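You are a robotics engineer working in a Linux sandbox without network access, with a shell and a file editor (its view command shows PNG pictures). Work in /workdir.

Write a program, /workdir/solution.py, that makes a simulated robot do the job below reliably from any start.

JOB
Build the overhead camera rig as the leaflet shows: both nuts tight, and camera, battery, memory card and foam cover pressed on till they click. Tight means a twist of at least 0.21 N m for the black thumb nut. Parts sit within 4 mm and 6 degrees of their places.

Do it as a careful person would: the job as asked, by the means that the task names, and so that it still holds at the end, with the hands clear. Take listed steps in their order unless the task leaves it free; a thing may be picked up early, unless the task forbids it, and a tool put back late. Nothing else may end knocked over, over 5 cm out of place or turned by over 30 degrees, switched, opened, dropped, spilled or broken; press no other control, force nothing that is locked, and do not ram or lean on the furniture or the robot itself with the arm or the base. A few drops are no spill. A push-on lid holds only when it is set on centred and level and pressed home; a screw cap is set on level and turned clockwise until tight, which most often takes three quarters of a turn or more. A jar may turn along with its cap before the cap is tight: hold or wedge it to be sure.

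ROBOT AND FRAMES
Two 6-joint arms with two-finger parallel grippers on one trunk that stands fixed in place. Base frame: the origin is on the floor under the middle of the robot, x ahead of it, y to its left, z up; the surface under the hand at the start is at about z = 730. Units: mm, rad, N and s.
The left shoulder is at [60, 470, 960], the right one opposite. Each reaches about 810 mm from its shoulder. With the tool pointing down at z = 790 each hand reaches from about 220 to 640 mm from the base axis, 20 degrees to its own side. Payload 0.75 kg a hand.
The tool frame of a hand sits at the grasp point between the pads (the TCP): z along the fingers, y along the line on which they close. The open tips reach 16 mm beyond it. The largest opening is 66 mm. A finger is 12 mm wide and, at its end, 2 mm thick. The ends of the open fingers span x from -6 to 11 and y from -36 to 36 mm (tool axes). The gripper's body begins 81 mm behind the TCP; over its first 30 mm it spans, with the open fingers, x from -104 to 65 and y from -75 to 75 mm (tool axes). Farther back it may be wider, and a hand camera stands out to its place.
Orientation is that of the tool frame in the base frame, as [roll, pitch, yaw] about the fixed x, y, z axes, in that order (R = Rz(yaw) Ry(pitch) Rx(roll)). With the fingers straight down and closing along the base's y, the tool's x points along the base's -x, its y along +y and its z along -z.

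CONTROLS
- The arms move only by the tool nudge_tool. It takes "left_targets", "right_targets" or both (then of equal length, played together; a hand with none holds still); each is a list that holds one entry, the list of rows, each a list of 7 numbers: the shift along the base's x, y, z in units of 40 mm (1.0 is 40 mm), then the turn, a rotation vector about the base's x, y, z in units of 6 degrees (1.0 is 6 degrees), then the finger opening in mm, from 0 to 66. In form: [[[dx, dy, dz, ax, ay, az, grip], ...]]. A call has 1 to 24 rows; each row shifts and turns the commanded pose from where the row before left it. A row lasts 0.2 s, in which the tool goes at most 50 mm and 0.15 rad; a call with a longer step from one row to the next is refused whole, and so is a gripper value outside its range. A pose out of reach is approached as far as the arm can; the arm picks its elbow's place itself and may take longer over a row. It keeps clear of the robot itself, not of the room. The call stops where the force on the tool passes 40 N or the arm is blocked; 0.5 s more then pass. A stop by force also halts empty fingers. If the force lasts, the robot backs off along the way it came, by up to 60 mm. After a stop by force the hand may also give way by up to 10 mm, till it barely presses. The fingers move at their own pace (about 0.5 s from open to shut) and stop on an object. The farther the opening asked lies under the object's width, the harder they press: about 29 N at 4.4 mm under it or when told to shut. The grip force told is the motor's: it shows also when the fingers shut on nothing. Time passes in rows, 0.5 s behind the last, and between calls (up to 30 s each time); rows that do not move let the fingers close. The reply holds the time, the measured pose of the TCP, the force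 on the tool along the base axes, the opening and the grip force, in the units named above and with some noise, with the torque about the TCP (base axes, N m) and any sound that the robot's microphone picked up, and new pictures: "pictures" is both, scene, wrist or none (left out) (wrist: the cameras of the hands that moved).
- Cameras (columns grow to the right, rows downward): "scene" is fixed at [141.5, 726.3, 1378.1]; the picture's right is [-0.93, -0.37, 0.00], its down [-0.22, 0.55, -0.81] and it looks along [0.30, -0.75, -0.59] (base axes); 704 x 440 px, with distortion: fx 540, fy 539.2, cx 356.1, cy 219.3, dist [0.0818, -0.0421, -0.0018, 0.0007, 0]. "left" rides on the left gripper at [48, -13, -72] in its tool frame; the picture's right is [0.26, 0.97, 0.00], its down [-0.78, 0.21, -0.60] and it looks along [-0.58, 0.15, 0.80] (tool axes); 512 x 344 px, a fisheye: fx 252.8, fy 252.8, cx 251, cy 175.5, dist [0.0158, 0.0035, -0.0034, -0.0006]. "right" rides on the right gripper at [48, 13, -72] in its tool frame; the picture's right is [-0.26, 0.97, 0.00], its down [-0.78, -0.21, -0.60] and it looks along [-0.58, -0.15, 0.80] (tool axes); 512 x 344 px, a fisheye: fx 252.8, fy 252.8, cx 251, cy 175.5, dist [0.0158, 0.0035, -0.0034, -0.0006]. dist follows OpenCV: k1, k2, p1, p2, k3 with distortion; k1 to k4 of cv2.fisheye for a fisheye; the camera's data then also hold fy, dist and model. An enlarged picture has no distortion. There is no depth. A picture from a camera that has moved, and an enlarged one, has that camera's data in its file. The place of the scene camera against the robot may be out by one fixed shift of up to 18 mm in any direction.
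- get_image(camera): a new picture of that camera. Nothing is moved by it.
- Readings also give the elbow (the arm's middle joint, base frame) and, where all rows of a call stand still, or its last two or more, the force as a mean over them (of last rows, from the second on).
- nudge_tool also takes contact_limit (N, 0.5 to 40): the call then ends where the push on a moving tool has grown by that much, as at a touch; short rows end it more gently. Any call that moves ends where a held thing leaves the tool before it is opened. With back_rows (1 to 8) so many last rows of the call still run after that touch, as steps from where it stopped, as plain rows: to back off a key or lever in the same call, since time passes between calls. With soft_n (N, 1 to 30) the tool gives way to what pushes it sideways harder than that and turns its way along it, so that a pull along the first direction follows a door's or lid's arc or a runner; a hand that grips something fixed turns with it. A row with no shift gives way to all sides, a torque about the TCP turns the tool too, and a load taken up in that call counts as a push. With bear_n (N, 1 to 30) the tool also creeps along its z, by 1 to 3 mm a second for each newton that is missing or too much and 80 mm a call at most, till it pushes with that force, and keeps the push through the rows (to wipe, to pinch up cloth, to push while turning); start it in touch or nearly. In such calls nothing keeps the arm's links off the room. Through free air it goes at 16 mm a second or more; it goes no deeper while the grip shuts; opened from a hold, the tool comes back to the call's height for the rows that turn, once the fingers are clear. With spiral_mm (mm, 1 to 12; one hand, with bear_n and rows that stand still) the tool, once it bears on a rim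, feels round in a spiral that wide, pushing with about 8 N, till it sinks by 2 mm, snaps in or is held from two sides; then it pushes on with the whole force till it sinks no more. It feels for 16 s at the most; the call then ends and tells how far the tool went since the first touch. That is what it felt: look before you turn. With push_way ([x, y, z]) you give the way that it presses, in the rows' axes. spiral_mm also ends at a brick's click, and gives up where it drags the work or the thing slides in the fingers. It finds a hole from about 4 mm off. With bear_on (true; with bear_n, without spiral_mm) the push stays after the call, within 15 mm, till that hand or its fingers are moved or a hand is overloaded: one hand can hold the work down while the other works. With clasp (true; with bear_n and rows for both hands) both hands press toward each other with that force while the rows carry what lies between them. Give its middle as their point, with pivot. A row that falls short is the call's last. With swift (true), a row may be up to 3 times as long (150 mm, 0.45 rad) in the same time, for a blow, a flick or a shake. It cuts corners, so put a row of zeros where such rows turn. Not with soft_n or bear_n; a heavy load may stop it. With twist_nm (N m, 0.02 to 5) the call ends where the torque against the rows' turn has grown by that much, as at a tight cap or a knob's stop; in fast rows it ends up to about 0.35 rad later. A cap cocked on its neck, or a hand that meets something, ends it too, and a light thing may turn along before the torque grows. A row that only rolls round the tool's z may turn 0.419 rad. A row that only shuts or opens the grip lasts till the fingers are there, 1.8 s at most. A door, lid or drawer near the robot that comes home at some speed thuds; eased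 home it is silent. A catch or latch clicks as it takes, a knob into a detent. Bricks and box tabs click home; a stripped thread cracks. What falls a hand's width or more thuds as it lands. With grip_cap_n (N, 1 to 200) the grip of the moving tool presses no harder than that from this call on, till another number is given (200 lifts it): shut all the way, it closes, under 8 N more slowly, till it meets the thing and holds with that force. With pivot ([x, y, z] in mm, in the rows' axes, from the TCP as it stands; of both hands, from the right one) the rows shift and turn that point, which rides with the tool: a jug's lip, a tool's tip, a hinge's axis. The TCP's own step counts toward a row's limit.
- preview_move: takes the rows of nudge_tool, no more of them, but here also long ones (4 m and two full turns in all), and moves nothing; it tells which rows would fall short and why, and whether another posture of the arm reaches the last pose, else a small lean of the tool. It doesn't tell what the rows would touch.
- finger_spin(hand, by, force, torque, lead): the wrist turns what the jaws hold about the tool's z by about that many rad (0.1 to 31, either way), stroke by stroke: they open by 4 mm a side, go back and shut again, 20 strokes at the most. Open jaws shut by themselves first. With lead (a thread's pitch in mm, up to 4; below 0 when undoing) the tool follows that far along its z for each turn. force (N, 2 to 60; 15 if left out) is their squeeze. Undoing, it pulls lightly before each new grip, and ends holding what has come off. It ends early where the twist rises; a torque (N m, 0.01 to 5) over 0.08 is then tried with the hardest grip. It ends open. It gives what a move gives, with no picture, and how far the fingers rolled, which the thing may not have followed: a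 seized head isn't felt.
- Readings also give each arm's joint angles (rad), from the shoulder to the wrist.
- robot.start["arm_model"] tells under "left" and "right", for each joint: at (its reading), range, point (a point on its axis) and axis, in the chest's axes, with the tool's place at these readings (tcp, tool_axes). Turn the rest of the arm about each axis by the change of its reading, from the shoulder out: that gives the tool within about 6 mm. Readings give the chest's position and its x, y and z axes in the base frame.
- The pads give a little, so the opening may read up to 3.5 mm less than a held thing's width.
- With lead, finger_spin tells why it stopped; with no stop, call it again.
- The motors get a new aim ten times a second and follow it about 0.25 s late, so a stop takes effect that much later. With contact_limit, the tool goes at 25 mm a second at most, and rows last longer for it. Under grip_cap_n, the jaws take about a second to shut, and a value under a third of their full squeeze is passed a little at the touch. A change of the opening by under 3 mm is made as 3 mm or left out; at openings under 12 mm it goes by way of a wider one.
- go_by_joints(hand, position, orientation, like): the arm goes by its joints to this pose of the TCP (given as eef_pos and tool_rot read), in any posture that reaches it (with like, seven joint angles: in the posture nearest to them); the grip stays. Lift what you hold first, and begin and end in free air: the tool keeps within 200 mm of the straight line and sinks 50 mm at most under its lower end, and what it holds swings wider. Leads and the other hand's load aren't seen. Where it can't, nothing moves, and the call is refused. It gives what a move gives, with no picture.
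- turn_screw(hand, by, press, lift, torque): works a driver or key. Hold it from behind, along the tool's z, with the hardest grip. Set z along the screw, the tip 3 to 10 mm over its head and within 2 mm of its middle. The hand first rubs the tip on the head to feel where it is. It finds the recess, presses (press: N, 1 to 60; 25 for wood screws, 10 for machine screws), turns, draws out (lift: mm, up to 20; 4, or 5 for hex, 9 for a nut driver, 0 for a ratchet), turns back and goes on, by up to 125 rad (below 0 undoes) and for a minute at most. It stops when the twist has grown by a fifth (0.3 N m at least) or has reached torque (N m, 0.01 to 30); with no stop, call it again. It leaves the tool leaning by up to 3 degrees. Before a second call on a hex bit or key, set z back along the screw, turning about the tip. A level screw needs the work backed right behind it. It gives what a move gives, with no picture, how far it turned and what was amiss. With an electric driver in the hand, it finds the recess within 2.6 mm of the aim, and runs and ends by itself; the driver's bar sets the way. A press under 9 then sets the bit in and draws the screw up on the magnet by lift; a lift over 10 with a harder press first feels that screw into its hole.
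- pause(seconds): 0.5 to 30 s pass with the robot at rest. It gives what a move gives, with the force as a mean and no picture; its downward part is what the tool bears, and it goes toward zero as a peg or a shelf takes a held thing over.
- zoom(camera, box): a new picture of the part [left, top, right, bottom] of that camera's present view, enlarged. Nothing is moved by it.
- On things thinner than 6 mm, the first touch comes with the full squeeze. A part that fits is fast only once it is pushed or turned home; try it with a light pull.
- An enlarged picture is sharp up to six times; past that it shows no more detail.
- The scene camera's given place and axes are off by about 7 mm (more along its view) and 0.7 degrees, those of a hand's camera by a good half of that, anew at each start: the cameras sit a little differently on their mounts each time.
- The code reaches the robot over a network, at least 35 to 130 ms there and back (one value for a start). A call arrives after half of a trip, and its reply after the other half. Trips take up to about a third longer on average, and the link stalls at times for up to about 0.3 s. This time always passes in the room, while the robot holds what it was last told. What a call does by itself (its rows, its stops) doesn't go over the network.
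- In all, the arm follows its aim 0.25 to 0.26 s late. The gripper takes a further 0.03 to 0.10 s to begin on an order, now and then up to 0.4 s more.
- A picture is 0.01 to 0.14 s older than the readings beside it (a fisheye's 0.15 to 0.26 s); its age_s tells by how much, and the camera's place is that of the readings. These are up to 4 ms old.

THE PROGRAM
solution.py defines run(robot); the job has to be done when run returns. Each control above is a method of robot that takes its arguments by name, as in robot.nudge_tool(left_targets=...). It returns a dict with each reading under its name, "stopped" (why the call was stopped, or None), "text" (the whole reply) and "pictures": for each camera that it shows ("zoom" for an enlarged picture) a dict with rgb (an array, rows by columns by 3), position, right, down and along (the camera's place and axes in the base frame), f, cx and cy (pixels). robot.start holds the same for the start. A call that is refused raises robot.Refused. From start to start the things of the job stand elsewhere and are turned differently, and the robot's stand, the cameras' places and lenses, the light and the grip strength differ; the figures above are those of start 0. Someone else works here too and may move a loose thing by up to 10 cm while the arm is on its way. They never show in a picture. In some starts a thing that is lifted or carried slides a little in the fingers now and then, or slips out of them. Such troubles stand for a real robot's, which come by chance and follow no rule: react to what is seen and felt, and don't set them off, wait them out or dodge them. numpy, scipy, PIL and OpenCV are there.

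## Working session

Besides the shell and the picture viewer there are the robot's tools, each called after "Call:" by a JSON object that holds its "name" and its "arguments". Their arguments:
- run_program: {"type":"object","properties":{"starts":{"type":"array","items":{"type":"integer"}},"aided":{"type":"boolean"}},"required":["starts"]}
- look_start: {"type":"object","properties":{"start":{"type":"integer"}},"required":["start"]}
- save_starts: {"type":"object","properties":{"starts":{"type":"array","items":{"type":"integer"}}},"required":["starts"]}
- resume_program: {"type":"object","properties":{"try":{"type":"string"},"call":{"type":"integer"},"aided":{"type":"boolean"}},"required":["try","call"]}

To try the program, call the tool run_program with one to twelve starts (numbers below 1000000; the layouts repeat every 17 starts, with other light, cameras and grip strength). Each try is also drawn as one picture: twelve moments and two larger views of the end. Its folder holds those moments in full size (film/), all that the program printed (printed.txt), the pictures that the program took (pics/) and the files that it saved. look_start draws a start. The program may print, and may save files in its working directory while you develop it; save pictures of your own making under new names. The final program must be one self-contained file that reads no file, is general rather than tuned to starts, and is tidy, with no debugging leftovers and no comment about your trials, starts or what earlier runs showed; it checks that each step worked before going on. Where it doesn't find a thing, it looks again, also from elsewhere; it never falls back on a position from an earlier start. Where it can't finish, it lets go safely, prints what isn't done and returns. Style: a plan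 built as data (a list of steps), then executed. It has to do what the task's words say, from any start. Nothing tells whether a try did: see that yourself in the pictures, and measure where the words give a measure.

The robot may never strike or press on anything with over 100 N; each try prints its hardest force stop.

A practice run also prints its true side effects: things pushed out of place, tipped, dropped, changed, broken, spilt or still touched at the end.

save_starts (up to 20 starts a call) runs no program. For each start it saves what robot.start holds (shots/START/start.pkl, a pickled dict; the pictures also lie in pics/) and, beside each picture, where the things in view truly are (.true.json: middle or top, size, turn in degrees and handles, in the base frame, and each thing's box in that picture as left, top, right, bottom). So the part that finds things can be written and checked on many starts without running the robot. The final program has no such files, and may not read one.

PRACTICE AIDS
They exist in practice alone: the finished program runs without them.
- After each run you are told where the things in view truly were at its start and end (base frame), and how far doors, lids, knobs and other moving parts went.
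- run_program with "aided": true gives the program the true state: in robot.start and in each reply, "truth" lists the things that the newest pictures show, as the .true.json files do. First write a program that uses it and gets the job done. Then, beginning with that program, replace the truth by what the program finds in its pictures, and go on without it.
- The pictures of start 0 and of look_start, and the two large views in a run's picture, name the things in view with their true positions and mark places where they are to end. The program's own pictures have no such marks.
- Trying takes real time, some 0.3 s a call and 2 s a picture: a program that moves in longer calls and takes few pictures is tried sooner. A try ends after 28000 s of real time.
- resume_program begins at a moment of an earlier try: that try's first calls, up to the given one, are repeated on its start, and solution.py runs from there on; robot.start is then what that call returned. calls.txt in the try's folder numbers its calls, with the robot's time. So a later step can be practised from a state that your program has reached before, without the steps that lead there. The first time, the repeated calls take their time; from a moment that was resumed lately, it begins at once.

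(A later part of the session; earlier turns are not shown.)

```bash
cd /workdir && cat src/e_belief.py src/f_hand.py src/g_cell.py
```

```text
# ---------------------------------------------------------------- what is believed: one Kalman filter

class Belief:
    """The joint covariance of all frames; each frame keeps its own estimate."""

    def __init__(self):
        self.frames, self.P = [], np.zeros((0, 0))

    def add(self, frame, size):
        self.frames.append(frame)
        self.P = np.pad(self.P, (0, size))
        return slice(len(self.P) - size, len(self.P))

    def forget(self, slot):
        self.P[slot], self.P[:, slot] = 0, 0

    def jacobian(self, frame, point):
        """How a point that rides on the frame shifts and turns with each estimated number."""
        J = np.zeros((6, len(self.P)))
        while frame is not None:
            J[:, frame.slot] = frame.effect(point)
            frame = frame.parent
        return J

    def relative(self, thing, viewer, point=None):
        """The same for the thing as seen from the viewer, in the viewer's axes."""
        point = thing.T[:3, 3] if point is None else point
        J = self.jacobian(thing, point) - self.jacobian(viewer, point)
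        return (viewer.T[:3, :3].T @ J.reshape(2, 3, -1)).reshape(6, -1)

    def spread(self, thing, viewer, point=None):
        H = self.relative(thing, viewer, point)
        return H @ self.P @ H.T + np.diag([1e-4] * 3 + [1e-8] * 3)

    def update(self, thing, viewer, seen, information, pull, blur):
        """Take in that the thing's pose was seen so; blur is the covariance of what the fit cannot know."""
        H = self.relative(thing, viewer)
        surprise = gap(inv(viewer.T) @ thing.T, seen)
        PH = self.P @ H.T
        gain = PH @ np.linalg.inv(np.eye(6) + information @ (H @ PH + blur))
        step = gain @ (information @ surprise + pull)
        self.P -= gain @ information @ PH.T
        self.P = (self.P + self.P.T) / 2
        for frame in self.frames:
            frame.correct(step[frame.slot])


class Frame:
    """A frame whose pose in its parent is estimated."""

    def __init__(self, belief, parent=None, local=SAME):
        self.belief, self.parent, self.local = belief, parent, local
        self.slot = belief.add(self, 6)

    @property
    def T(self):
        return self.local if self.parent is None else self.parent.T @ self.local

    def effect(self, point):
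        T = self.T
        J = np.zeros((6, 6))
        J[:3, :3] = J[3:, 3:] = T[:3, :3]
        J[:3, 3:] = np.cross(T[:3, :3].T, point - T[:3, 3]).T
        return J

    def correct(self, step):
        self.local = self.local @ moved(SAME, step)

    def doubt(self, mm, degrees, axes=None, about=None):
        """The frame may have moved by so much along and about the given axes (its own if left out)."""
        T = self.T
        axes = T if axes is None else axes
        own = pose(R=T[:3, :3].T @ axes[:3, :3])
        about = None if about is None else carry(inv(T), about)
        self.belief.P[self.slot, self.slot] += spread_of(own, np.array(mm), np.array(degrees), about)

    def put(self, parent, T, mm, degrees, axes=None, about=None):
        """The frame now rides on the parent and lies at T, give or take so much."""
        self.parent, self.local = parent, T if parent is None else inv(parent.T) @ T
        self.belief.forget(self.slot)
        self.doubt(mm, degrees, axes, about)

    def rides_on(self, frame):
        return self is frame or (isinstance(self.parent, Frame) and self.parent.rides_on(frame)) or self.parent is frame


class Thing(Frame):
    """A part or a rack. known tells whether it has been found, built whether it is in its place in the rig."""

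    def __init__(self, belief, name, kind):
        super().__init__(belief)
        self.name, self.kind = name, kind
        self.known = self.built = False
        self.sightings = 0

    def doubt(self, *how, **where):
        super().doubt(*how, **where)
        if self.kind.round:
            self.belief.forget(self.slot.stop - 1)

    @property
    def blocks(self):
        return carry(self.T, self.kind.blocks)

    @property
    def centre(self):
        return carry(self.T, self.kind.shape.centre)


# ---------------------------------------------------------------- the arms

UPPER_ARM, FOREARM, TOOL = np.array([59.55, 0, 300.0]), 300.0, 199.7
STRAIGHT = np.arctan2(UPPER_ARM[0], UPPER_ARM[2])
LOWEST = np.array([-3.0, -1.7, STRAIGHT + 0.12, -2.98, -1.7, -2.98])
HIGHEST = np.array([3.0, 1.15, 2.95, 2.98, 1.95, 2.98])
PLAY = np.array([2.5, 12.5, 7.0, 2.0, 2.5, 2.5]) / 1000
STIFFNESS = np.array([90, 320, 265, 50, 110, 10]) * 1000.0
SLACK = np.array([0.8, 1.2, 1.2, 2.0, 2.0, 2.0]) / 1000
STILL = np.array([0.4, 0.4, 0.6, 1.5, 1.2, 3.0]) / 1000
WIDEST = 66.0

# Sections of a finger (z, x from, x to, inner and outer y beyond half the opening) and the gripper's body.
FINGER = ((-77, -20, 20, 7, 27), (-54, -28, 27, 7, 27), (-32, -19.5, 18.5, 4.5, 24.5), (-8, -10.5, 13.5, 2.2, 13.2),
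          (16, -2, 9.5, -0.1, 1.9))
GRIPPER = [span(-22, 22, -79, 79, -106, -75), span(-38, 34, -60, 60, -108, -92), span(-40, 20, -35, 35, -142, -104),
           span(-108, -38, -30, 30, -145, -97), span(-34, 34, -34, 34, -230, -140)]
UPPER_BLOCKS = np.array([span(-45, 95, -55, 55, 90, 345)])
FORE_BLOCKS = np.array([span(-42, 42, -45, 45, -30, 310)])


def finger_rings(sections, opening, side):
    rings = np.array([[(x1, opening / 2 + outer, z), (x0, opening / 2 + outer, z), (x0, opening / 2 + inner, z),
                       (x1, opening / 2 + inner, z)] for z, x0, x1, inner, outer in sections])
    return rings if side > 0 else (rings * (1, -1, 1))[:, ::-1]


def finger_blocks(opening, thicker=0.0):
    sections = np.array(FINGER) + thicker * np.array([0, -1, 1, -0.5, 1])
    sections[-1, 0] += thicker
    return np.array([np.r_[a, b] for side in SIDES
                     for rings in [finger_rings(sections, opening, side)] for a, b in zip(rings, rings[1:])])


def finger_shape(opening):
    """The outline of the fingers' ends."""
    sections = ((-25, -15.9, 16.27, 4.2, 20.4), (16, -1.34, 8.69, -0.1, 1.62))
    return Shape(*[list(rings) + [np.tile(rings[-1].mean(0), (4, 1))]
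                   for rings in (finger_rings(sections, opening, side) for side in SIDES)], spacing=0.5)


def joint_frames(shoulder, q):
    """The frames of the six joints and of the tool, for one set of angles or for many."""
    a = np.moveaxis(np.degrees(q), -1, 0)
    steps = (pose(shoulder) @ turn('z', a[0]), turn('y', a[1]), pose(UPPER_ARM) @ turn('y', a[2]),
             shift(z=FOREARM) @ turn('z', a[3]), turn('y', a[4]), turn('z', a[5]), shift(z=TOOL))
    return list(itertools.accumulate(steps, np.matmul))


def joint_effect(frames, point):
    """How a point that rides on the tool shifts and turns with each joint."""
    axes = np.array([T[:3, i] for T, i in zip(frames, (2, 1, 1, 2, 1, 2))])
    return np.r_[np.cross(axes, point - np.array([T[:3, 3] for T in frames[:6]])).T, axes.T]


def camera_pose(view):
    return pose(view['position'], Rotation.from_matrix(np.array([view['right'], view['down'], view['along']]).T).as_matrix())


def wrapped(angles):
    return (angles + np.pi) % (2 * np.pi) - np.pi


def solve(shoulder, T):
    """Joint angles for tool poses, with the wrist bent either way: shape (..., 2, 6). Out of reach, the arm is straight."""
    wrist = T[..., :3, 3] - TOOL * T[..., :3, 2] - shoulder
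    upper = norm(UPPER_ARM)
    bend = np.arccos(np.clip(((wrist ** 2).sum(-1) - upper ** 2 - FOREARM ** 2) / (2 * upper * FOREARM), -1, 1))
    waist = np.arctan2(wrist[..., 1], wrist[..., 0])
    lift = (np.arctan2(np.hypot(wrist[..., 0], wrist[..., 1]), wrist[..., 2])
            - np.arctan2(FOREARM * np.sin(bend), upper + FOREARM * np.cos(bend)))
    M = turn('y', -np.degrees(lift + bend)) @ turn('z', -np.degrees(waist)) @ T
    q = np.stack([waist, lift - STRAIGHT, bend + STRAIGHT, np.arctan2(M[..., 1, 2], M[..., 0, 2]),
                  np.arccos(np.clip(M[..., 2, 2], -1, 1)), np.arctan2(M[..., 2, 1], -M[..., 2, 0])], -1)
    return np.stack([q, wrapped(q * (1, 1, 1, 1, -1, 1) + (0, 0, 0, np.pi, 0, np.pi))], -2)


def nearest(both, q):
    """Of the two solutions the one nearer to q, continued past the half turn if that is nearer."""
    both = q + wrapped(both - q)
    second = np.abs(both[..., 1, :] - q).sum(-1) < np.abs(both[..., 0, :] - q).sum(-1)
    return np.where(second[..., None], both[..., 1, :], both[..., 0, :])


def strain(q):
    """How awkward each posture is: infinite where it is out of reach or too near a singular one."""
    bend, wrist = np.maximum(q[..., 2] - STRAIGHT, 0.01), np.maximum(np.abs(q[..., 4]), 0.01)
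    room = np.minimum(q - LOWEST, HIGHEST - q)
    cost = 0.5 * (0.5 / bend) ** 3 + 0.5 * (0.35 / wrist) ** 2 + 0.5 * np.exp(-np.abs(room) / 0.12).sum(-1)
    return np.where((bend > 0.27) & (wrist > 0.18) & (room > 0).all(-1), cost + 0.05 * np.abs(q[..., 3]), np.inf)


def apart(a, b):
    """Roughly how far, in mm, the arm moves between two postures."""
    return norm((a - b) * (500, 500, 400, 160, 220, 110), -1)


class Hand:
    """An arm. Joint angles are those that the motors read; the true ones differ by estimated offsets."""

    parent = None

    def __init__(self, belief, side, start):
        self.belief, self.side, self.sign = belief, side, 1 if side == 'left' else -1
        self.shoulder = np.array([60.0, 470 * self.sign, 960])
        self.slot = belief.add(self, 15)
        self.errors = np.zeros(15)
        belief.P[self.slot, self.slot] = np.diag(np.r_[[0.035] * 6, SLACK, [2.5] * 3] ** 2)
        self.q = None
        self.read(start)
        self.aim, self.grip = self.pose_read, WIDEST
        self.way, self.bias, self.adrift = np.zeros(6), np.zeros(6), True
        self.holds, self.held_width, self.grip_point, self.way_out = None, 0.0, None, []
        view = start['pictures'][side]
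        self.optics = view['f'], np.array([view['cx'], view['cy']]), np.array(view['dist'])
        self.view_size = np.array(view['rgb'].shape[1::-1])
        self.mount = inv(self.pose_read) @ camera_pose(view)
        self.camera = Frame(belief, self, self.mount)
        self.camera.doubt(3.5, 0.4)
        self.body = np.array(GRIPPER + [block(25, 30, -97, -71, 53, -13 * self.sign)])

    def read(self, reply):
        self.pose_read = pose(reply[self.side + '_eef_pos'],
                              Rotation.from_euler('xyz', reply[self.side + '_tool_rot']).as_matrix())
        self.opening = reply[self.side + '_gripper_width']
        self.force = np.array(reply.get(self.side + '_mean force', reply[self.side + '_ft_force']))
        self.moment = np.array(reply[self.side + '_moment'])
        told = np.delete(reply[self.side + '_joint angles'], 2) * np.array([-self.sign, 1, 1, -self.sign, 1, -self.sign])
        q = nearest(solve(self.shoulder, self.pose_read), told)
        q = q if np.abs(q - told).max() < 0.01 else told
        if self.q is not None:
            self.loosen(np.exp(-np.abs(q - self.q).max() / 0.7))
        self.q = q

    def read_view(self, view):
        """A picture's data tell where the arm has settled."""
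        self.pose_read = camera_pose(view) @ inv(self.mount)
        q = nearest(solve(self.shoulder, self.pose_read), self.q)
        self.q = q if np.abs(q - self.q).max() < 0.03 else self.q

    def loosen(self, keep):
        """The part of the offsets that goes with the posture fades as the arm moves."""
        slack, P = np.arange(6, 12) + self.slot.start, self.belief.P
        self.errors[6:12] *= keep
        P[slack] *= keep
        P[:, slack] *= keep
        P[slack, slack] += (1 - keep ** 2) * SLACK ** 2

    def correct(self, step):
        self.errors = self.errors + step

    def frames(self, q):
        return joint_frames(self.shoulder + self.errors[12:], q + self.errors[:6] + self.errors[6:12])

    def angles(self, T):
        """Both sets of joint readings for true tool poses."""
        return solve(self.shoulder + self.errors[12:], T) - self.errors[:6] - self.errors[6:12]

    @property
    def T(self):
        return self.frames(self.q)[-1]

    def effect(self, point):
        J = joint_effect(self.frames(self.q), point)
        return np.c_[J, J, np.eye(6, 3)]

    def blocks_at(self, qs, opening, load=NO_BLOCKS):
        """The arm's blocks, and those of a load given in the tool's frame, at many joint readings."""
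        frames = self.frames(np.reshape(qs, (-1, 6)))
        tool = np.concatenate([finger_blocks(opening), self.body, load])
        return np.concatenate([spread_blocks(frames[6], tool), spread_blocks(frames[1], UPPER_BLOCKS),
                               spread_blocks(frames[2], FORE_BLOCKS)], 1)

    @property
    def load(self):
        return NO_BLOCKS if self.holds is None else carry(self.holds.local, self.holds.kind.blocks)

    @property
    def blocks(self):
        return self.blocks_at(self.q, self.opening)[0]

    def pixels(self, points):
        """Where points of the camera's frame show in its fisheye picture."""
        f, middle, k = self.optics
        angle = np.arctan2(norm(points[..., :2], -1), points[..., 2])[..., None]
        return middle + f * angle * np.polyval(np.r_[k[::-1], 1], angle ** 2) * unit(points[..., :2])

    def sag(self, q):
        """How far the command has to lie from a joint's reading to bear the arm's weight."""
        frames = joint_frames(self.shoulder, q)
        return joint_effect(frames, frames[-1][:3, 3])[2] * np.array([0, 36, 28, 20, 20, 0]) / 1e6

    def learn(self, before):
        """After a move through free air: take in the part of the joints' lag that neither weight nor friction explains."""
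        lag = nearest(solve(self.shoulder, self.aim), self.q) - self.q - self.sag(self.q) - self.bias
        went = (self.q - before) * self.way > STILL
        self.bias = np.clip(self.bias + 0.35 * (lag - np.where(went, PLAY * self.way, np.clip(lag, -PLAY, PLAY))), -0.04, 0.04)

    def command(self, q, push=0.0):
        """The pose to command so that the joints go to q in spite of sag and friction, and push on by so much."""
        angles = q + self.sag(q) + PLAY * self.way + self.bias + push
        angles[2] = max(angles[2], STRAIGHT + 0.06)
        return joint_frames(self.shoulder, angles)[-1]

    def commands(self, qs, start):
        """Poses to command, one a row, that lead the joints from start through qs."""
        aims = []
        for before, q in zip([start, *qs], qs):
            self.way = np.where(np.abs(q - before) > STILL, np.sign(q - before), 0)
            aims.append(self.command(q))
        return aims

    def line(self, goal, pace, start=None):
        """Joint readings, one a row, along the straight line to a true tool pose."""
        q = self.q if start is None else start
        T = self.frames(q)[-1]
        d = gap(T, goal)
        count = int(max(norm(d[:3]) / pace, norm(d[3:]) / 0.12)) + 1
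        qs = []
        for k in range(1, count + 1):
            q = nearest(self.angles(moved(T, d * k / count)), q)
            qs.append(q)
        return qs

    def sweep(self, start, goal, pace):
        """Joint readings, one a row, along the straight line in joint space."""
        tools = self.frames(np.linspace(start, goal, 6))[-1]
        steps = np.array([gap(a, b) for a, b in zip(tools, tools[1:])])
        count = int(max(5 * norm(steps[:, :3], 1).max() / pace, 5 * norm(steps[:, 3:], 1).max() / 0.135,
                        np.abs(goal - start).max() / 0.2)) + 1
        return list(np.linspace(start, goal, count + 1)[1:])


# ---------------------------------------------------------------- moving

class Trouble(Exception):
    """Something did not go as planned; the step is to be tried again from a fresh look."""


class Stopped(Trouble):
    """The robot cut a move short."""


class Lost(Exception):
    """The job cannot go on."""


class Robot:
    """The two arms and the things on the table, and the calls that move the arms."""

    def __init__(self, robot):
        self.robot, self.belief = robot, Belief()
        self.hands = [Hand(self.belief, side, robot.start) for side in ('left', 'right')]
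        self.left, self.right = self.hands
        self.things, self.heard = [], ''

    def other(self, hand):
        return self.right if hand is self.left else self.left

    def take(self, reply):
        for hand in self.hands:
            hand.read(reply)
        self.heard += ' '.join(line for line in reply['text'].splitlines() if line.startswith(('sound', 'heard')))
        return reply

    def play(self, aims, hold=0, **limits):
        """Command the poses of each hand, one a row, and then keep still for some rows."""
        count = max(map(len, aims.values()))
        tracks = {hand: [hand.aim, *poses] for hand, poses in aims.items()}
        tracks = {hand: track + track[-1:] * (count + 1 - len(track)) for hand, track in tracks.items()}
        rows = []
        for k in range(count):
            steps = np.array([gap(track[k], track[k + 1]) for track in tracks.values()])
            pieces = int(max(norm(steps[:, :3], 1).max() / 49, norm(steps[:, 3:], 1).max() / 0.148)) + 1
            rows += [steps / pieces] * pieces
        rows = np.array(rows + [np.zeros((len(aims), 6))] * hold)
        rows = np.round(rows / np.r_[[40] * 3, [np.radians(6)] * 3], 7)
        for first in range(0, len(rows), 24):
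            reply = self.take(self.robot.nudge_tool(**limits, **{
                hand.side + '_targets': [[[*map(float, row), float(hand.grip)] for row in rows[first:first + 24, i]]]
                for i, hand in enumerate(aims)}))
            if reply['stopped']:
                for hand in aims:
                    hand.aim, hand.way, hand.adrift = hand.pose_read, np.zeros(6), True
                raise Stopped(reply['stopped'])
        for hand, track in tracks.items():
            hand.aim = track[-1]

    def drive(self, paths, hold=1):
        """Long moves through free air: each hand follows its joint readings, one a row."""
        for hand in paths:
            if hand.adrift:
                self.anchor(hand)
        self.play({hand: hand.commands(qs, hand.q) for hand, qs in paths.items()}, hold)
        for hand, qs in paths.items():
            if norm(gap(hand.T, hand.frames(qs[-1])[-1])[:3]) > 30 or np.abs(hand.q - qs[-1]).max() > 0.3:
                hand.adrift = True
                raise Trouble('the %s arm did not get where it was sent' % hand.side)
            hand.learn(qs[max(len(qs) - 4, 0)])

    def anchor(self, hand):
        """Give the arm an absolute command where it stands, so that its commanded pose is known."""
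        aim = joint_frames(hand.shoulder, hand.q + hand.sag(hand.q))[-1]
        try:
            self.take(self.robot.go_by_joints(hand=hand.side, position=aim[:3, 3].tolist(),
                                              orientation=Rotation.from_matrix(aim[:3, :3]).as_euler('xyz').tolist()))
        except self.robot.Refused:
            return
        hand.aim, hand.way, hand.adrift = aim, np.zeros(6), False

    def glide(self, goals, pace=15.0, free=True):
        """Short straight moves to true tool poses."""
        before = {hand: hand.q for hand in goals}
        self.play({hand: hand.commands(hand.line(goal, pace), hand.q) for hand, goal in goals.items()})
        for hand in goals if free else ():
            hand.learn(before[hand])

    def lead(self, hand, start, goals, pace=8.0, **limits):
        """Command straight moves on from the posture start, whatever holds the hand back; gives the posture aimed at."""
        qs = []
        for goal in goals:
            qs += hand.line(goal, pace, qs[-1] if qs else start)
        self.play({hand: hand.commands(qs, start)}, **limits)
        return qs[-1]

    def set_grip(self, hand, opening, rows=2):
        hand.grip = float(np.clip(opening, 0, WIDEST))
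        self.play({hand: []}, rows)
```

```bash
cd /workdir && cat src/h_look.py src/i_route.py src/j_find.py
```

```text
# ---------------------------------------------------------------- looking

GOOD_FIT = 0.45


class Watcher(Robot):
    """Takes pictures with the hands' cameras and fits the things' shapes to them."""

    def add(self, name, kind):
        self.things.append(Thing(self.belief, name, kind))
        return self.things[-1]

    def snap(self, hand, points=None, margin=12):
        """An enlarged picture that holds the given points of the base frame; without points, the widest one."""
        low, high = np.zeros(2), hand.view_size
        if points is not None:
            pixels = np.clip(hand.pixels(carry(inv(hand.camera.T), points)), low, high)
            low, high = pixels.min(0) - margin, pixels.max(0) + margin
        size = int(np.clip((high - low).max(), 70, hand.view_size[1] - 4))
        left, top = np.clip((low + high - size) / 2, 1, hand.view_size - size - 1).astype(int).tolist()
        view = self.robot.zoom(camera=hand.side, box=[left, top, left + size, top + size])['pictures']['zoom']
        hand.read_view(view)
        return Picture(view)

    def screen(self, picture, hand, thing):
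        """Tell the picture what may hide the thing."""
        blocks = [t.blocks for t in self.things if t.known and t is not thing and t.kind is not BOARD]
        blocks += [carry(h.T, finger_blocks(h.opening, 1.2)) for h in self.hands] + [self.other(hand).blocks[8:]]
        blocks = carry(inv(hand.camera.T), np.concatenate(blocks))
        picture.screens = blocks[:, BLOCK_FACES].reshape(-1, 3, 3)
        return blocks

    def accept(self, hand, thing, fit):
        """Take a fit into the belief, the less sharply the farther the belief may still have to move."""
        middle = fit.points.mean(0)
        size = 2.5 * np.sqrt(fit.points.var(0).sum())
        surprise = gap(inv(hand.camera.T) @ thing.T, fit.T)
        J = self.belief.jacobian(hand.camera, thing.centre) if isinstance(thing, Thing) else np.zeros((6, len(self.belief.P)))
        mm, rad = np.sqrt(np.diag(J @ self.belief.P @ J.T).reshape(2, 3).sum(1))
        ray = np.r_[unit(middle), 0, 0, 0] * norm(middle) * 0.3 / size
        blur = np.outer(ray, ray) + spread_of(pose(fit.T[:3, 3]), 0.12 + 0.02 * norm(surprise[:3]) + 1.5 * mm * rad,
                                              np.degrees(0.2 / size + 0.03 * norm(surprise[3:]) + 1.5 * rad ** 2), middle)
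        self.belief.update(thing, hand.camera, fit.T, fit.information, fit.pull, blur)

    def sight(self, hand, picture, thing):
        """Fit the thing near where it is believed to be: True if it is seen there, False if it is
        missing, None if too little of it would show."""
        self.screen(picture, hand, thing)
        prior = inv(hand.camera.T) @ thing.T
        if len(picture.outline(thing.kind.shape, prior, 60)) < 25:
            return None
        spread = self.belief.spread(thing, hand.camera)
        spread += spread_of(prior, 0.4, 0.3, carry(prior, thing.kind.shape.centre))
        fit = picture.fit(thing.kind.shape, prior, 2 * spread)
        off = gap(prior, fit.T)
        if fit.score < GOOD_FIT or len(fit.points) < 20 or off @ np.linalg.solve(spread, off) > 45:
            return False
        self.accept(hand, thing, fit)
        return True

    def look(self, hand, things, points=None, also=()):
        """Take a picture of the things, or of the given points, and sight each of them in it."""
        if points is None:
            points = np.concatenate([thing.blocks.reshape(-1, 3) for thing in things])
        picture = self.snap(hand, points)
        for thing in also:
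            self.sight(hand, picture, thing)
        return [self.sight(hand, picture, thing) for thing in things]

    def check_mount(self, hand):
        """Find how the camera sits on the gripper from a picture of the fingers."""
        shape = finger_shape(hand.opening)
        picture = self.snap(hand, carry(hand.T, shape.corners), 25)
        fit = picture.fit(shape, inv(hand.camera.local), 2 * self.belief.spread(hand, hand.camera))
        if fit.score > GOOD_FIT:
            self.accept(hand, hand, fit)
        return fit.score > GOOD_FIT


# ---------------------------------------------------------------- getting about

TABLE_Z, BOARD_Z = 730.0, 742.0
ROOM = np.array([span(-500, 1500, -1200, 1200, 600, TABLE_Z)]
                + [block(150, 150, 700, 900, 60, s * 470) for s in SIDES] + [span(-300, 175, -390, 390, 700, 852)])
UNSEEN = np.array([span(230, 850, -620, 560, 700, 975)])
# In the board's frame: what stands round it (the leaflet, the cupboard and the cloth).
ROUND_BOARD = np.array([np.r_[rect(190, 440, -12, 345), rect(60, 440, 310, 410)], span(-260, 700, -900, -660, -12, 1200),
                        span(60, 300, 400, 640, -12, 45)])
TRAVEL_ROOM = (22.0, 11.0)


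class Traveller(Watcher):
    """Finds ways round the things, and places to look from."""

    def __init__(self, robot):
        super().__init__(robot)
        self.board = self.add('board', BOARD)
        self.board.put(None, shift(490, 0, BOARD_Z), (80, 80, 1.5), (0.15, 0.15, 3))
        self.surveyed = False
        self.chance = np.random.default_rng(1)

    def obstacles(self, without=(), arm=None):
        """The blocks of the room and of the things not held, and those of one arm with its load."""
        blocks = [ROOM, carry(self.board.T, ROUND_BOARD) if self.surveyed else UNSEEN]
        blocks += [t.blocks for t in self.things
                   if t.known and t not in without and not any(t is hand.holds for hand in self.hands)]
        if arm is not None:
            blocks.append(arm.blocks_at(arm.q, arm.opening, arm.load if arm.holds not in without else NO_BLOCKS)[0])
        return np.concatenate(blocks)

    def waypoint(self, hand, ends, tree):
        """A random posture to head for: one high over the table, or one that backs off from a posture of the tree."""
        chance = self.chance
        if chance.random() < 0.4:
            q = ends[0] + chance.random() * (ends[1] - ends[0]) + chance.normal((0, -0.5, 0.15, 0, 0, 0), 0.3)
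        else:
            q = tree[chance.integers(len(tree))]
            T = hand.frames(q)[-1] @ shift(z=-chance.uniform(0, 80))
            inward = chance.uniform(-0.05, 0.25) * (hand.shoulder - T[:3, 3])
            q = nearest(hand.angles(moved(T, chance.normal(np.r_[inward + (0, 0, 40), 0, 0, 0], [40] * 3 + [0.2] * 3))), q)
        return np.clip(q, LOWEST, HIGHEST)

    def connect(self, hand, ends, advance):
        """Grow a tree of postures from each end till they meet; gives the chain from one end to the other."""
        trees, parents = [[q] for q in ends], [[None], [None]]

        def grow(side, target):
            k = int(np.argmin(apart(np.array(trees[side]), target)))
            q = advance(trees[side][k], target)
            if q is target or apart(q, trees[side][k]) > 5:
                trees[side].append(q)
                parents[side].append(k)
                return q

        def branch(side):
            k = len(trees[side]) - 1
            while k is not None:
                yield trees[side][k]
                k = parents[side][k]

        for side in (0, 1) * 350:
            q = grow(side, self.waypoint(hand, ends, trees[side]))
            if q is not None and grow(1 - side, q) is q:
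                return list(branch(0))[::-1] + list(branch(1))[1:]
        return None

    def shorten(self, chain, advance):
        """Cut the corners of a chain of postures where there is room."""
        for _ in range(25 if len(chain) > 2 else 0):
            i, j = sorted(self.chance.choice(len(chain) - 1, 2, replace=False))
            a, b = (chain[k] + self.chance.random() * (chain[k + 1] - chain[k]) for k in (i, j))
            if advance(a, b) is b:
                chain = chain[:i + 1] + [a, b] + chain[j + 1:]
        kept = [0]
        while kept[-1] < len(chain) - 1:
            k = kept[-1]
            kept.append(next((j for j in range(len(chain) - 1, k + 1, -1) if advance(chain[k], chain[j]) is chain[j]), k + 1))
        return [chain[k] for k in kept]

    def route(self, hand, goal):
        """Joint readings, one a row, of a free way to the goal, the slower the tighter it is; None if none is found."""
        fixed, ends = self.obstacles(arm=self.other(hand)), np.array([hand.q, goal])
        opening = hand.opening if hand.holds else max(hand.opening, hand.grip)

        def room(qs):
            return clearance(hand.blocks_at(qs, opening, hand.load), fixed)

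        def advance(a, b):
            """How far the arm gets on the straight way from a to b."""
            qs = np.linspace(a, b, int(apart(a, b) / 15) + 2)
            for k in range(1, len(qs), 16):
                wanted = (at_ends + margin / 200 * apart(qs[k:k + 16, None], ends)).min(1)
                free = room(qs[k:k + 16]) >= np.minimum(wanted, margin)
                if not free.all():
                    return qs[k - 1 + np.argmin(free)]
            return b

        at_ends = np.minimum(0.7 * room(ends), room(ends) - 1)
        for margin in TRAVEL_ROOM:
            chain = [hand.q, goal] if advance(hand.q, goal) is goal else self.connect(hand, ends, advance)
            if chain is not None:
                chain, pace = self.shorten(chain, advance), margin * (1.5 if hand.holds else 2)
                qs = [q for a, b in zip(chain, chain[1:]) for q in hand.sweep(a, b, pace)]
                return qs[:-1] + [0.3 * ([hand.q] + qs)[-2] + 0.7 * goal, goal]
        return None

    def travel(self, hand, goal):
        """Go to a posture, after the other arm has made way if it has to."""
        other = self.other(hand)
        crowded = clearance(hand.blocks_at(goal, WIDEST, hand.load), other.blocks)[0] < 15
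        if crowded and not other.holds:
            self.park(other)
        path = self.route(hand, goal)
        if path is None and not other.holds:
            self.park(other)
            path = self.route(hand, goal)
        if path is None:
            raise Trouble('no free way for the %s arm' % hand.side)
        self.drive({hand: path})

    def park(self, hand):
        goal = hand.angles(shift(270, 400 * hand.sign, 1090) @ DOWN)[0]
        if apart(hand.q, goal) > 60:
            path = self.route(hand, goal)
            if path is None:
                raise Trouble('no free way to park the %s arm' % hand.side)
            self.drive({hand: path}, hold=0)

    def viewpoint(self, hand, target, distance, wish, ignore=(), avoid=NO_BLOCKS):
        """A posture from which the hand's camera has a clear view of the target from about that distance.
        wish gives a cost for camera poses; the ignored things may be in the view's way."""
        around, down, roll, far = (a.ravel() for a in np.meshgrid(
            np.arange(-180, 180, 20), (8, 20, 35, 50, 65, 80), np.arange(-180, 180, 30), (0.85, 1, 1.25, 1.6, 2.1)))
        cameras = (pose(target) @ turn('z', around) @ turn('y', 90 + down) @ shift(z=-distance * far)
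                   @ turn('z', roll) @ turn('x', -10))
        qs = hand.angles(cameras @ inv(hand.camera.local))
        cost = strain(qs) + apart(qs, hand.q) / 500 + (wish(cameras) + 3 * np.abs(np.log(far)))[:, None]
        order = np.argsort(cost, None)[:min(np.isfinite(cost).sum(), 900)]
        fixed = np.concatenate([self.obstacles(arm=self.other(hand) if self.other(hand).holds else None), avoid])
        screens = [t.blocks for t in self.things if t.known and t not in ignore and t.kind is not BOARD]
        screens = np.concatenate(screens + [self.other(hand).blocks if self.other(hand).holds else NO_BLOCKS])
        probes = target + np.array([(0, 0, 0), (9, 0, 5), (-9, 0, 5), (0, 9, 5), (0, -9, 5)])
        for first in range(0, len(order), 30):
            chunk = order[first:first + 30]
            room = clearance(hand.blocks_at(qs.reshape(-1, 6)[chunk], WIDEST, hand.load), fixed)
            for k in chunk[room > 25]:
                seen_from = inv(cameras[k // 2])
                if not hidden(carry(seen_from, probes), carry(seen_from, screens)[:, BLOCK_FACES].reshape(-1, 3, 3)).any():
                    return qs.reshape(-1, 6)[k]
        return None


def facing(direction, weight=3.0):
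    """A wish for cameras that look in this direction."""
    return lambda cameras: weight * norm(cameras[:, :3, 2] - unit(direction), 1)


# ---------------------------------------------------------------- finding things

HALF_BOARD = BOARD.size[:2] / 2
BRIDGE_ON_BOARD = shift(-95, 0, 14)
SEARCHED = np.array([span(-200, 270, -520, 520, -12, 40)])
SURE_FIT = 0.55
# For the left hand, and mirrored for the right: a place on the board, the way to look at it, and from how far.
SURVEY = [((0, 0), (1, -0.5, -2), 380), ((40, 0), (0, -1, -1.5), 380), ((20, 100), (1, 0, -1), 400),
          ((-110, 200), (0, 0, -1), 330), ((20, 330), (0.5, 0, -1), 330)]
SEARCH_SPOTS = np.array([(x, y) for y in (380, -380, 190, -190, 0) for x in (-110, 80)], float)


def laid(kind, T):
    """A pose on the board's plane let down on the board, on the table or across the edge; and whether it is level."""
    centre, corners = carry(T, kind.shape.centre)[:2], carry(T, kind.blocks).reshape(-1, 3)
    i = np.argmax(np.abs(centre) - HALF_BOARD)
    outward = np.eye(3)[i] * np.sign(centre[i])
    beyond = corners[corners[:, 2] < corners[:, 2].min() + 2] @ outward - HALF_BOARD[i]
    over = abs(centre[i]) - HALF_BOARD[i]
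    if over < 0:
        return T, over < -8
    if beyond.min() > 0:
        return shift(z=TABLE_Z - BOARD_Z) @ T, beyond.min() > 4
    edge = pose(outward * HALF_BOARD[i])
    tip = rotation(np.cross((0, 0, 1), outward) * np.arcsin((BOARD_Z - TABLE_Z) / max(beyond.max(), 30)))
    return edge @ pose(R=tip) @ inv(edge) @ T, False


class Finder(Traveller):
    """Searches pictures for things whose places are not known."""

    def __init__(self, robot):
        super().__init__(robot)
        self.bridge, self.foot = [self.add(name, kind) for name, kind in LOOSE][:2]

    def lay(self, thing, T, mm):
        """Believe that the thing lies within so many mm of this pose on the board's plane."""
        T, level = laid(thing.kind, T)
        T = self.board.T @ T
        thing.put(None, T, (mm, mm, 0.4 if level else 5), (0.25, 0.25, mm) if level else (6, 6, mm),
                  axes=SAME, about=carry(T, thing.kind.shape.centre))

    def patches(self, hand, picture, thing):
        """How well each pixel has the thing's colour, and which pixels show the table where nothing known stands."""
        view = inv(hand.camera.T) @ self.board.T
        free = ~picture.cover(self.screen(picture, hand, thing), 3)
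        if self.surveyed:
            free &= picture.cover(carry(view, SEARCHED)) & ~picture.cover(carry(view, ROUND_BOARD[::2]))
        return picture.tint(thing.kind.colour) * free, free

    def guesses(self, hand, picture, thing, rests):
        """Poses on the board's plane at which the thing's outline fits a patch of its colour, the best first."""
        kind, view = thing.kind, inv(hand.camera.T) @ self.board.T
        eye, tint = inv(view), self.patches(hand, picture, thing)[0]

        def under(pixel, T):
            ray = eye[:3, :3] @ picture.rays(pixel)
            centre = carry(laid(kind, T)[0], kind.shape.centre)
            return shift(*(eye[:3, 3] + ray * (centre[2] - eye[2, 3]) / min(ray[2], -0.1) - centre)[:2]) @ T

        scale = picture.f * -eye[2, 2] / eye[2, 3]
        density = cv2.GaussianBlur(cv2.resize(tint, None, fx=0.25, fy=0.25, interpolation=cv2.INTER_AREA),
                                   (0, 0), max(scale * np.sort(kind.size)[1] / 13, 1))
        peaks = np.argwhere((density > 0.25) & (density >= cv2.dilate(density, np.ones((7, 7)))))
        peaks = peaks[np.argsort(-density[peaks[:, 0], peaks[:, 1]])[:5], ::-1] * 4.0 + 1.5
        found = []
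        for peak, rest in itertools.product(peaks, rests):
            period = 360 / len(kind.alike) if abs(rest[2, 2]) > 0.9 else 360
            count = int(period / 360 * 0.6 * scale * norm((rest[:3, :3] @ kind.size)[:2])) + 1
            for yaw in np.arange(count) * period / count:
                T = under(peak, under(peak, turn('z', yaw) @ rest))
                for score, seen in picture.slide(kind.shape, view @ laid(kind, T)[0], scale * (0.3 * kind.size.max() + 5), 1):
                    found.append((score, under(picture.project(carry(seen, kind.shape.centre)), T)))
        best = []
        for score, T in sorted(found, key=lambda guess: -guess[0]):
            if len(best) < 6 and score > 0.25 and all(norm(gap(T, other) * (1, 1, 1, 30, 30, 30)) > 12 for other in best):
                best.append(T)
        return best

    def judge(self, hand, picture, thing, guesses):
        """Fit the thing from each guess: how well edges and colour agree, the guess and the fit, the best first."""
        shape, (tint, free) = thing.kind.shape, self.patches(hand, picture, thing)
        judged = []
        for T, start in guesses:
            self.lay(thing, T, 6)
            prior = inv(hand.camera.T) @ thing.T
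            fit = picture.settle(shape, prior if start is None else start, prior, self.belief.spread(thing, hand.camera), 8)
            inner = picture.cover(carry(fit.T, shape.triangles))
            near, far = (cv2.dilate(inner.astype(np.uint8), None, iterations=n) > 0 for n in (3, 8))
            shown = (inner & free).sum() / (inner.sum() + 1) * picture.inside(picture.project(carry(fit.T, shape.points))).mean()
            if shown > 0.6:
                colour = tint[inner & free].mean() - tint[far & ~near].mean()
                judged.append((fit.score + 0.3 * (colour + shown - 1.7) - 0.04 * (T[2, 2] < 0.9), T, fit))
        return sorted(judged, key=lambda entry: -entry[0])

    def search(self, hand, picture, thing, tumbled):
        """Look for the thing all over a wide picture, and make sure of it in an enlarged one."""
        rests = thing.kind.rests if tumbled else thing.kind.rests[:1]
        judged = self.judge(hand, picture, thing, [(T, None) for T in self.guesses(hand, picture, thing, rests)])
        if not judged or judged[0][0] < SURE_FIT - 0.1:
            return False
        place = judged[0][2].T
        close = self.snap(hand, carry(hand.camera.T @ place, thing.kind.shape.corners))
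        judged = self.judge(hand, close, thing, [(T, fit.T) for worth, T, fit in judged[:4] if worth > judged[0][0] - 0.2])
        if not judged or judged[0][0] < SURE_FIT:
            return False
        self.lay(thing, judged[0][1], 60)
        self.accept(hand, thing, judged[0][2])
        thing.known, thing.sightings = True, thing.sightings + 1
        return True

    def lay_out_kit(self):
        """The bridge's props tell where the board is, and the board where to look for the racks."""
        T = upright(self.bridge.T) @ inv(BRIDGE_ON_BOARD)
        self.board.put(None, shift(z=BOARD_Z - T[2, 3]) @ T, (4, 4, 0.3), (0.1, 0.1, 1))
        self.board.known = self.surveyed = True
        for name, kind, place, contents in RACKS:
            rack = self.add(name, kind)
            rack.put(self.board, self.board.T @ place, (5, 5, 0.3), (0.2, 0.2, 2))
            rack.known = True
            for part_name, part_kind, slot in contents:
                part = self.add(part_name, part_kind)
                part.put(rack, rack.T @ slot, (0.6, 0.6, 0.5), (0.8, 0.8, 1.5))
                part.known = True

    def scan(self, hand, target, direction, distance, wanted=None, tumbled=False):
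        """Take a wide picture of a place: sight the known things in it, and search it for the others."""
        q = self.viewpoint(hand, target, distance, facing(direction), self.things)
        if q is None:
            return
        self.travel(hand, q)
        picture = self.snap(hand)
        for thing in self.things:
            if thing.known and not any(thing.rides_on(h) for h in self.hands):
                thing.sightings += bool(self.sight(hand, picture, thing))
        absent = set()
        for thing in self.things if wanted is None else wanted:
            if not (thing.known or thing.kind in absent) and (self.surveyed or thing is self.bridge):
                if not self.search(hand, picture, thing, tumbled or thing.kind is FOAM):
                    absent.add(thing.kind)
                elif not self.surveyed:
                    self.lay_out_kit()
                    self.sight(hand, picture, self.board)

    def survey(self):
        """Calibrate the arms on the big parts, and find everything else."""
        for hand in self.hands:
            self.set_grip(hand, 24, 3)
            self.check_mount(hand)
            hand.grip = WIDEST
        for k, ((x, y), (dx, dy, dz), distance) in enumerate(SURVEY):
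            for hand in self.hands:
                self.scan(hand, carry(self.board.T, (x, y * hand.sign, 0)), (dx, dy * hand.sign, dz), distance,
                          None if k > 1 else [self.bridge, self.foot])
        for thing in self.things:
            if thing.kind.colour == 'brown' and not thing.sightings:
                thing.known = False
        for thing in self.things:
            self.find(thing)

    def find(self, thing):
        """Search for a thing from ever other places, first round where it was last believed to be."""
        last = carry(inv(self.board.T), thing.centre)[:2] if thing.sightings else None
        for tumbled in (thing.sightings > 0, True, True):
            spots = sorted(SEARCH_SPOTS, key=lambda spot: 0 if last is None else norm(spot - last))
            for x, y in ([] if last is None else [np.clip(last, -HALF_BOARD, HALF_BOARD)] * 2) + spots:
                if thing.known:
                    return
                hand = self.left if y > 0 else self.right
                hand = self.other(hand) if hand.holds else hand
                direction = (*self.chance.uniform(-0.5, 0.5, 2) + (0.4, -0.3 * hand.sign), -1)
                self.scan(hand, carry(self.board.T, (x, y, 0)), direction, 300, tumbled=tumbled)
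        if not thing.known:
            raise Lost('the %s is nowhere to be seen' % thing.name)
```

```bash
cd /workdir && cat src/k_plan.py src/m_skill.py
```

```text
# ---------------------------------------------------------------- choosing how to grip

APPROACH = 42.0
FINGER_ROOM = 8.0
REGRASP = 2.5

# A hand that holds a thing by a grasp. T is the thing's pose, turned to suit the grasp; q holds the
# postures at the stations, and before is the same hold where the thing was earlier.
Hold = namedtuple('Hold', 'cost hand grasp width T q before', defaults=[None] * 6)
NO_HOLD = Hold(np.inf)


def cheapest(holds):
    return min(holds, key=lambda hold: hold.cost, default=NO_HOLD)


def opening_for(width):
    return min(width + 2 * FINGER_ROOM, WIDEST)


def lift_for(thing):
    """How far the thing has to rise to come free."""
    return 25.0 if thing.parent is None else 40.0


def stations(tools, rise):
    """The tool's poses on the way up from a grasp, and last the one from which it comes in or to which it backs off."""
    heights = np.linspace(0, rise, int(rise / 30) + 2)
    return np.stack([shift(z=h) @ tools for h in heights] + [tools @ shift(z=-APPROACH / 2), tools @ shift(z=-APPROACH)], -3)


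class Planner(Finder):
    """Chooses grasps that serve both where a thing lies and where it goes, with a regrasp between if need be."""

    def grasps(self, hand, thing):
        """The holds, not yet placed anywhere, that leave the thing itself clear of the gripper."""
        kind = thing.kind
        holds = []
        for width in np.unique(kind.widths):
            k = np.flatnonzero(kind.widths == width)
            tool = np.concatenate([finger_blocks(width + 4), hand.body])
            room = np.min([clearance(spread_blocks(kind.grasps[k] @ shift(z=-back), tool), kind.blocks) for back in (0, 20, 40)], 0)
            holds += [Hold(kind.costs[i], hand, kind.grasps[i], width) for i in k[room > 1]]
        return holds

    def reach(self, hand, tools, rise):
        """The postures along the stations of each tool pose, for either bend of the wrist, and their strain."""
        qs = hand.angles(stations(tools, rise)).swapaxes(-2, -3)
        cost = strain(qs)
        cost = 0.5 * (cost.max(-1) + cost[..., 0])
        cost[np.abs(qs - qs[..., :1, :]).max((-1, -2)) > 1.3] = np.inf
        lowest = (tools[..., 2, :3] @ hand.body.reshape(-1, 3).T).min(-1) + tools[..., 2, 3]
        cost[lowest < TABLE_Z + 4] = np.inf
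        return cost, qs

    def placed(self, holds, thing, T, rise, without=()):
        """Those of one hand's holds that work with the thing at the pose T, each at its best posture."""
        if not holds:
            return []
        hand, poses = holds[0].hand, T @ thing.kind.alike
        cost, qs = self.reach(hand, poses @ np.array([hold.grasp for hold in holds])[:, None], rise)
        cost, qs = cost.reshape(len(holds), -1), qs.reshape(len(holds), -1, *qs.shape[-2:])
        widths, fixed = np.array([hold.width for hold in holds]), self.obstacles((thing, *without))
        best, choice = np.full(len(holds), np.inf), np.zeros(len(holds), int)
        for trial in np.argsort(cost, 1).T[:20]:
            pending = np.flatnonzero(cost[np.arange(len(holds)), trial] < best - 0.1)
            for width in np.unique(widths[pending]):
                k = pending[widths[pending] == width]
                blocks = hand.blocks_at(qs[k, trial[k]], opening_for(width))
                room = np.minimum(clearance(blocks[:, :8], fixed), clearance(blocks[:, 8:], fixed) / 2 - 1)
                room = room.reshape(len(k), -1).min(1)
                total = np.where(room > 1, cost[k, trial[k]] + 3 / np.maximum(room, 1) - 3 / 14, np.inf)
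                choice[k] = np.where(total < best[k], trial[k], choice[k])
                best[k] = np.minimum(best[k], total)
        return [hold._replace(cost=hold.cost + best[i], T=poses[choice[i] // 2], q=qs[i, choice[i]], before=hold)
                for i, hold in enumerate(holds) if np.isfinite(best[i])]

    def hopes(self, holds, thing, poses):
        """For each pose of the thing a lower bound of the cost of any of one hand's holds there."""
        if not holds:
            return np.full(len(poses), np.inf)
        alike = thing.kind.alike[::max(len(thing.kind.alike) // 8, 1)]
        tools = poses[:, None, None] @ alike[:, None] @ np.array([hold.grasp for hold in holds])
        return (strain(holds[0].hand.angles(tools)).min(-1) + [hold.cost for hold in holds]).min((1, 2))

    def spots(self, thing):
        """Upright poses on free parts of the board and of the foot's plate."""
        kind = thing.kind
        radius = norm(kind.size[:2]) / 2
        on_board = [self.board.T @ shift(x, y) for x in np.arange(-165 + radius, 150, 24) for y in np.arange(-324, 325, 36)]
        on_foot = [self.foot.T @ shift(x, y, 10) for x in (radius - 54, 0) for y in (-70, -35, 0, 35, 70)]
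        places = np.array(on_board + on_foot)
        pad = np.array([block(2 * radius + 10, 2 * radius + 10, 3, 60)])
        places = places[clearance(spread_blocks(places, pad), self.obstacles([thing])) > 0]
        yaws = turn('z', np.arange(0, 360 / len(kind.alike), 30))
        return (places[:, None] @ yaws @ shift(*-kind.shape.centre[:2])).reshape(-1, 4, 4)

    def meetings(self, thing):
        """Upright poses in the air over the board, where one hand may pass the thing to the other."""
        x = self.board.T[0, 3]
        places = np.array([shift(x + dx, y, z) for dx in (-110, -50) for y in (-70, 0, 70) for z in (820, 900, 1000)])
        yaws = turn('z', np.arange(0, 360 / len(thing.kind.alike), 22.5))
        poses = (places[:, None] @ yaws).reshape(-1, 4, 4)
        return poses[clearance(spread_blocks(poses, thing.kind.blocks), self.obstacles([thing])) > 25]

    def pairs(self, gives, takes):
        """The cheapest pair of holds by which two hands can have the thing at once."""
        def blocks(hold):
            return hold.hand.blocks_at(hold.q[[0, -2, -1]], opening_for(hold.width))

        best = (NO_HOLD, NO_HOLD)
        if not gives or not takes:
            return best
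        costs, bodies = np.array([take.cost for take in takes]), np.array([blocks(take) for take in takes])
        points = np.array([(take.T @ take.grasp)[:3, 3] for take in takes])
        for give in sorted(gives, key=lambda hold: hold.cost):
            k = np.flatnonzero((give.cost + costs + 0.6 < best[0].cost + best[1].cost)
                               & (norm(points - (give.T @ give.grasp)[:3, 3], 1) > 24))
            room, body = np.full(len(k), FAR), blocks(give)
            for mine, theirs in ((0, 0), (0, 1), (1, 0), (0, 2), (2, 0)):
                room = np.minimum(room, clearance(bodies[k, theirs], body[mine]))
                k, room = k[room > 3], room[room > 3]
            total = costs[k] + 15 / room
            if len(k) and give.cost + total.min() < best[0].cost + best[1].cost:
                best = (give, takes[k[total.argmin()]]._replace(cost=total.min()))
        return best

    def regrasp(self, thing, firsts, lasts, bound, penalty):
        """The cheapest way, under the bound, from one of the first holds to one of the last:
        the hold that leaves the thing, the one that takes it again, and whether they meet in the air."""
        firsts, lasts = ({hand: sorted((h for h in holds if h.hand is hand), key=lambda hold: hold.cost)[:90]
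                          for hand in self.hands} for holds in (firsts, lasts))
        best = (NO_HOLD, NO_HOLD, False)
        for in_air in (False, True) if thing.kind.stands else (True,):
            poses = self.meetings(thing) if in_air else self.spots(thing)
            extra = penalty + (2.0 if in_air and thing.kind.stands else 0.0)
            hope = {(i, hand): self.hopes(holds[hand], thing, poses) for i, holds in enumerate((firsts, lasts)) for hand in self.hands}
            ways = [(hope[0, a][k] + hope[1, b][k] + extra, poses[k], a, b) for k in range(len(poses))
                    for a in self.hands for b in self.hands if a is not b or not in_air]
            ways.sort(key=lambda way: way[0] + 0.6 * self.chance.random())
            fruitful = 0
            for least, T, a, b in ways[:40 if in_air else 250]:
                if least < bound - 0.1 and fruitful < 6:
                    takes = self.placed(lasts[b], thing, T, 25)
                    gives = self.placed(firsts[a], thing, T, 25) if takes else []
                    give, take = self.pairs(gives, takes) if in_air else (cheapest(gives), cheapest(takes))
                    fruitful += give.cost + take.cost < 5
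                    if give.cost + take.cost + extra < bound:
                        bound, best = give.cost + take.cost + extra, (give, take, in_air)
        return bound, best

    def plan(self, thing, seat, rise, penalty):
        """The cost of bringing the thing to the seat, and the next thing to do for it: 'pick', 'insert' or
        'set down' with a hold, or 'pass' with two."""
        holder = thing.parent if thing.parent in self.hands else None
        grasps = {hand: self.grasps(hand, thing) for hand in self.hands}
        if holder:
            firsts = [Hold(0.0, holder, inv(thing.local), holder.held_width)]
        else:
            firsts = [hold for hand in self.hands for hold in self.placed(grasps[hand], thing, thing.T, lift_for(thing))]
        direct = cheapest(hold for hand in self.hands
                          for hold in self.placed([first for first in firsts if first.hand is hand], thing, seat, rise))
        cost, give = direct.cost, NO_HOLD
        if cost > penalty + 1:
            lasts = [hold for hand in self.hands for hold in self.placed(grasps[hand], thing, seat, rise)]
            cost, (give, take, in_air) = self.regrasp(thing, firsts, lasts, cost, penalty)
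        if np.isinf(cost):
            return cost, None, ()
        if not holder:
            return cost, 'pick', [(direct if give is NO_HOLD else give).before]
        if give is NO_HOLD:
            return cost, 'insert', [direct]
        return (cost, 'pass', [give, take]) if in_air else (cost, 'set down', [give])


# ---------------------------------------------------------------- taking and leaving things

def around(point, size):
    return point + block(2 * size, 2 * size, -size, size)


class Handler(Planner):
    """Picks things up, passes them from hand to hand and sets them down."""

    def lose(self, thing):
        thing.put(None, thing.T, 30, 20)
        thing.known = False

    def inspect(self, hand, thing):
        """Look at a loose thing close by; if it is not there, it counts as lost."""
        seen = self.look(hand, [thing])[0]
        if seen is False:
            thing.doubt(4, 4, about=thing.centre)
            seen = self.look(hand, [thing])[0]
        if seen is False:
            if thing.parent not in self.hands:
                self.lose(thing)
            raise Trouble('the %s is not where it was' % thing.name)

    def check_hold(self, hand):
        """Make sure that the thing is still in the fingers, and find how it sits there."""
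        thing = hand.holds
        if hand.opening < max(hand.held_width - 7, 0.3 * hand.held_width):
            raise Trouble('the %s has slipped out' % thing.name)
        for mm, degrees in ((1, 1.5), (5, 9)):
            thing.doubt((mm, 0.2, mm), (degrees / 3, degrees, degrees / 3), hand.T, hand.T[:3, 3])
            if self.look(hand, [thing])[0] is not False:
                return
        raise Trouble('the %s does not show in the fingers' % thing.name)

    def approach(self, hold, thing):
        """Bring the open fingers round the thing, by sight."""
        hand, planned = hold.hand, hold.T @ hold.grasp
        grasp = inv(thing.T) @ planned
        hand.grip = opening_for(hold.width)
        self.travel(hand, hold.q[-1])
        self.inspect(hand, thing)
        if norm(gap(planned, thing.T @ grasp) * (1, 1, 1, 50, 50, 50)) > 9:
            raise Trouble('the %s lies otherwise than it seemed to' % thing.name)
        hand.way_out = [planned @ shift(z=-APPROACH)]
        self.glide({hand: thing.T @ grasp @ shift(z=-26)})
        self.inspect(hand, thing)
        for _ in range(3):
            self.glide({hand: thing.T @ grasp}, 9)
            off = norm(gap(hand.T, thing.T @ grasp)[:3])
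            if not 1.6 < off < 7:
                break
        if off > 3:
            raise Trouble('the fingers do not get round the %s' % thing.name)

    def shut(self, hand, thing, width):
        self.set_grip(hand, max(width - thing.kind.squeeze, 0), 4)
        if not max(width - 7, 0.3 * width) < hand.opening < width + 3:
            hand.grip = opening_for(width)
            thing.doubt(3, 4, about=thing.centre)
            raise Trouble('the fingers did not shut on the %s' % thing.name)

    def take_over(self, hand, thing, width):
        aside = hand.T[:3, 1] @ (hand.T[:3, 3] - carry(thing.T, hand.grip_point))
        thing.put(hand, pose(aside * hand.T[:3, 1]) @ thing.T, (1.2, 0.7, 1.2), (1.5, 2.5, 2), hand.T, hand.T[:3, 3])
        hand.holds, hand.held_width = thing, width

    def pick(self, thing, hold):
        hand, rise = hold.hand, lift_for(thing)
        hand.grip_point = carry(inv(thing.T) @ hold.T, hold.grasp[:3, 3])
        self.approach(hold, thing)
        self.shut(hand, thing, hold.width)
        if thing.parent is not None:
            thing.parent.doubt((1.5, 1.5, 0), (0, 0, 1))
        self.take_over(hand, thing, hold.width)
        hand.way_out = [shift(z=rise) @ hand.T]
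        self.back_out(hand, 8)
        self.check_hold(hand)

    def back_out(self, hand, pace=12.0):
        """Leave a tight place by the way that was noted on going in."""
        while hand.way_out:
            self.glide({hand: hand.way_out.pop(0)}, pace)

    def release(self, hand):
        hand.holds = None
        self.set_grip(hand, opening_for(hand.held_width), 3)
        hand.way_out = [hand.T @ shift(z=-APPROACH)]
        self.back_out(hand)

    def hand_over(self, thing, give, take):
        self.travel(give.hand, give.q[0])
        self.check_hold(give.hand)
        T = thing.T @ inv(give.T) @ take.T
        take = take._replace(T=T, q=[nearest(take.hand.angles(T @ take.grasp @ shift(z=-APPROACH)), take.q[-1])])
        take.hand.grip_point = carry(inv(thing.T) @ T, take.grasp[:3, 3])
        self.approach(take, thing)
        self.shut(take.hand, thing, take.width)
        take.hand.way_out = []
        self.take_over(take.hand, thing, take.width)
        self.release(give.hand)
        self.check_hold(take.hand)

    def set_down(self, thing, hold):
        hand = hold.hand
        self.travel(hand, hold.q[-3])
        self.check_hold(hand)
        goal = hold.T @ inv(thing.local)
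        hand.way_out = [shift(z=25) @ goal]
        self.glide({hand: shift(z=6) @ goal})
        self.glide({hand: shift(z=-1.5) @ goal}, 4, free=False)
        thing.put(None, shift(z=hold.T[2, 3] - thing.T[2, 3]) @ upright(thing.T), (1.5, 1.5, 0.4), (0.3, 0.3, 2))
        self.release(hand)
        self.inspect(hand, thing)

    def recover(self):
        """After a trouble: note what has left the fingers, and get the hands into free air."""
        for hand in self.hands:
            if hand.holds and hand.opening < max(hand.held_width - 7, 0.3 * hand.held_width):
                self.lose(hand.holds)
                hand.holds, hand.grip = None, opening_for(hand.held_width)
            if not hand.holds and hand.opening < hand.grip - 3:
                self.set_grip(hand, hand.grip, 3)
            self.back_out(hand)
```

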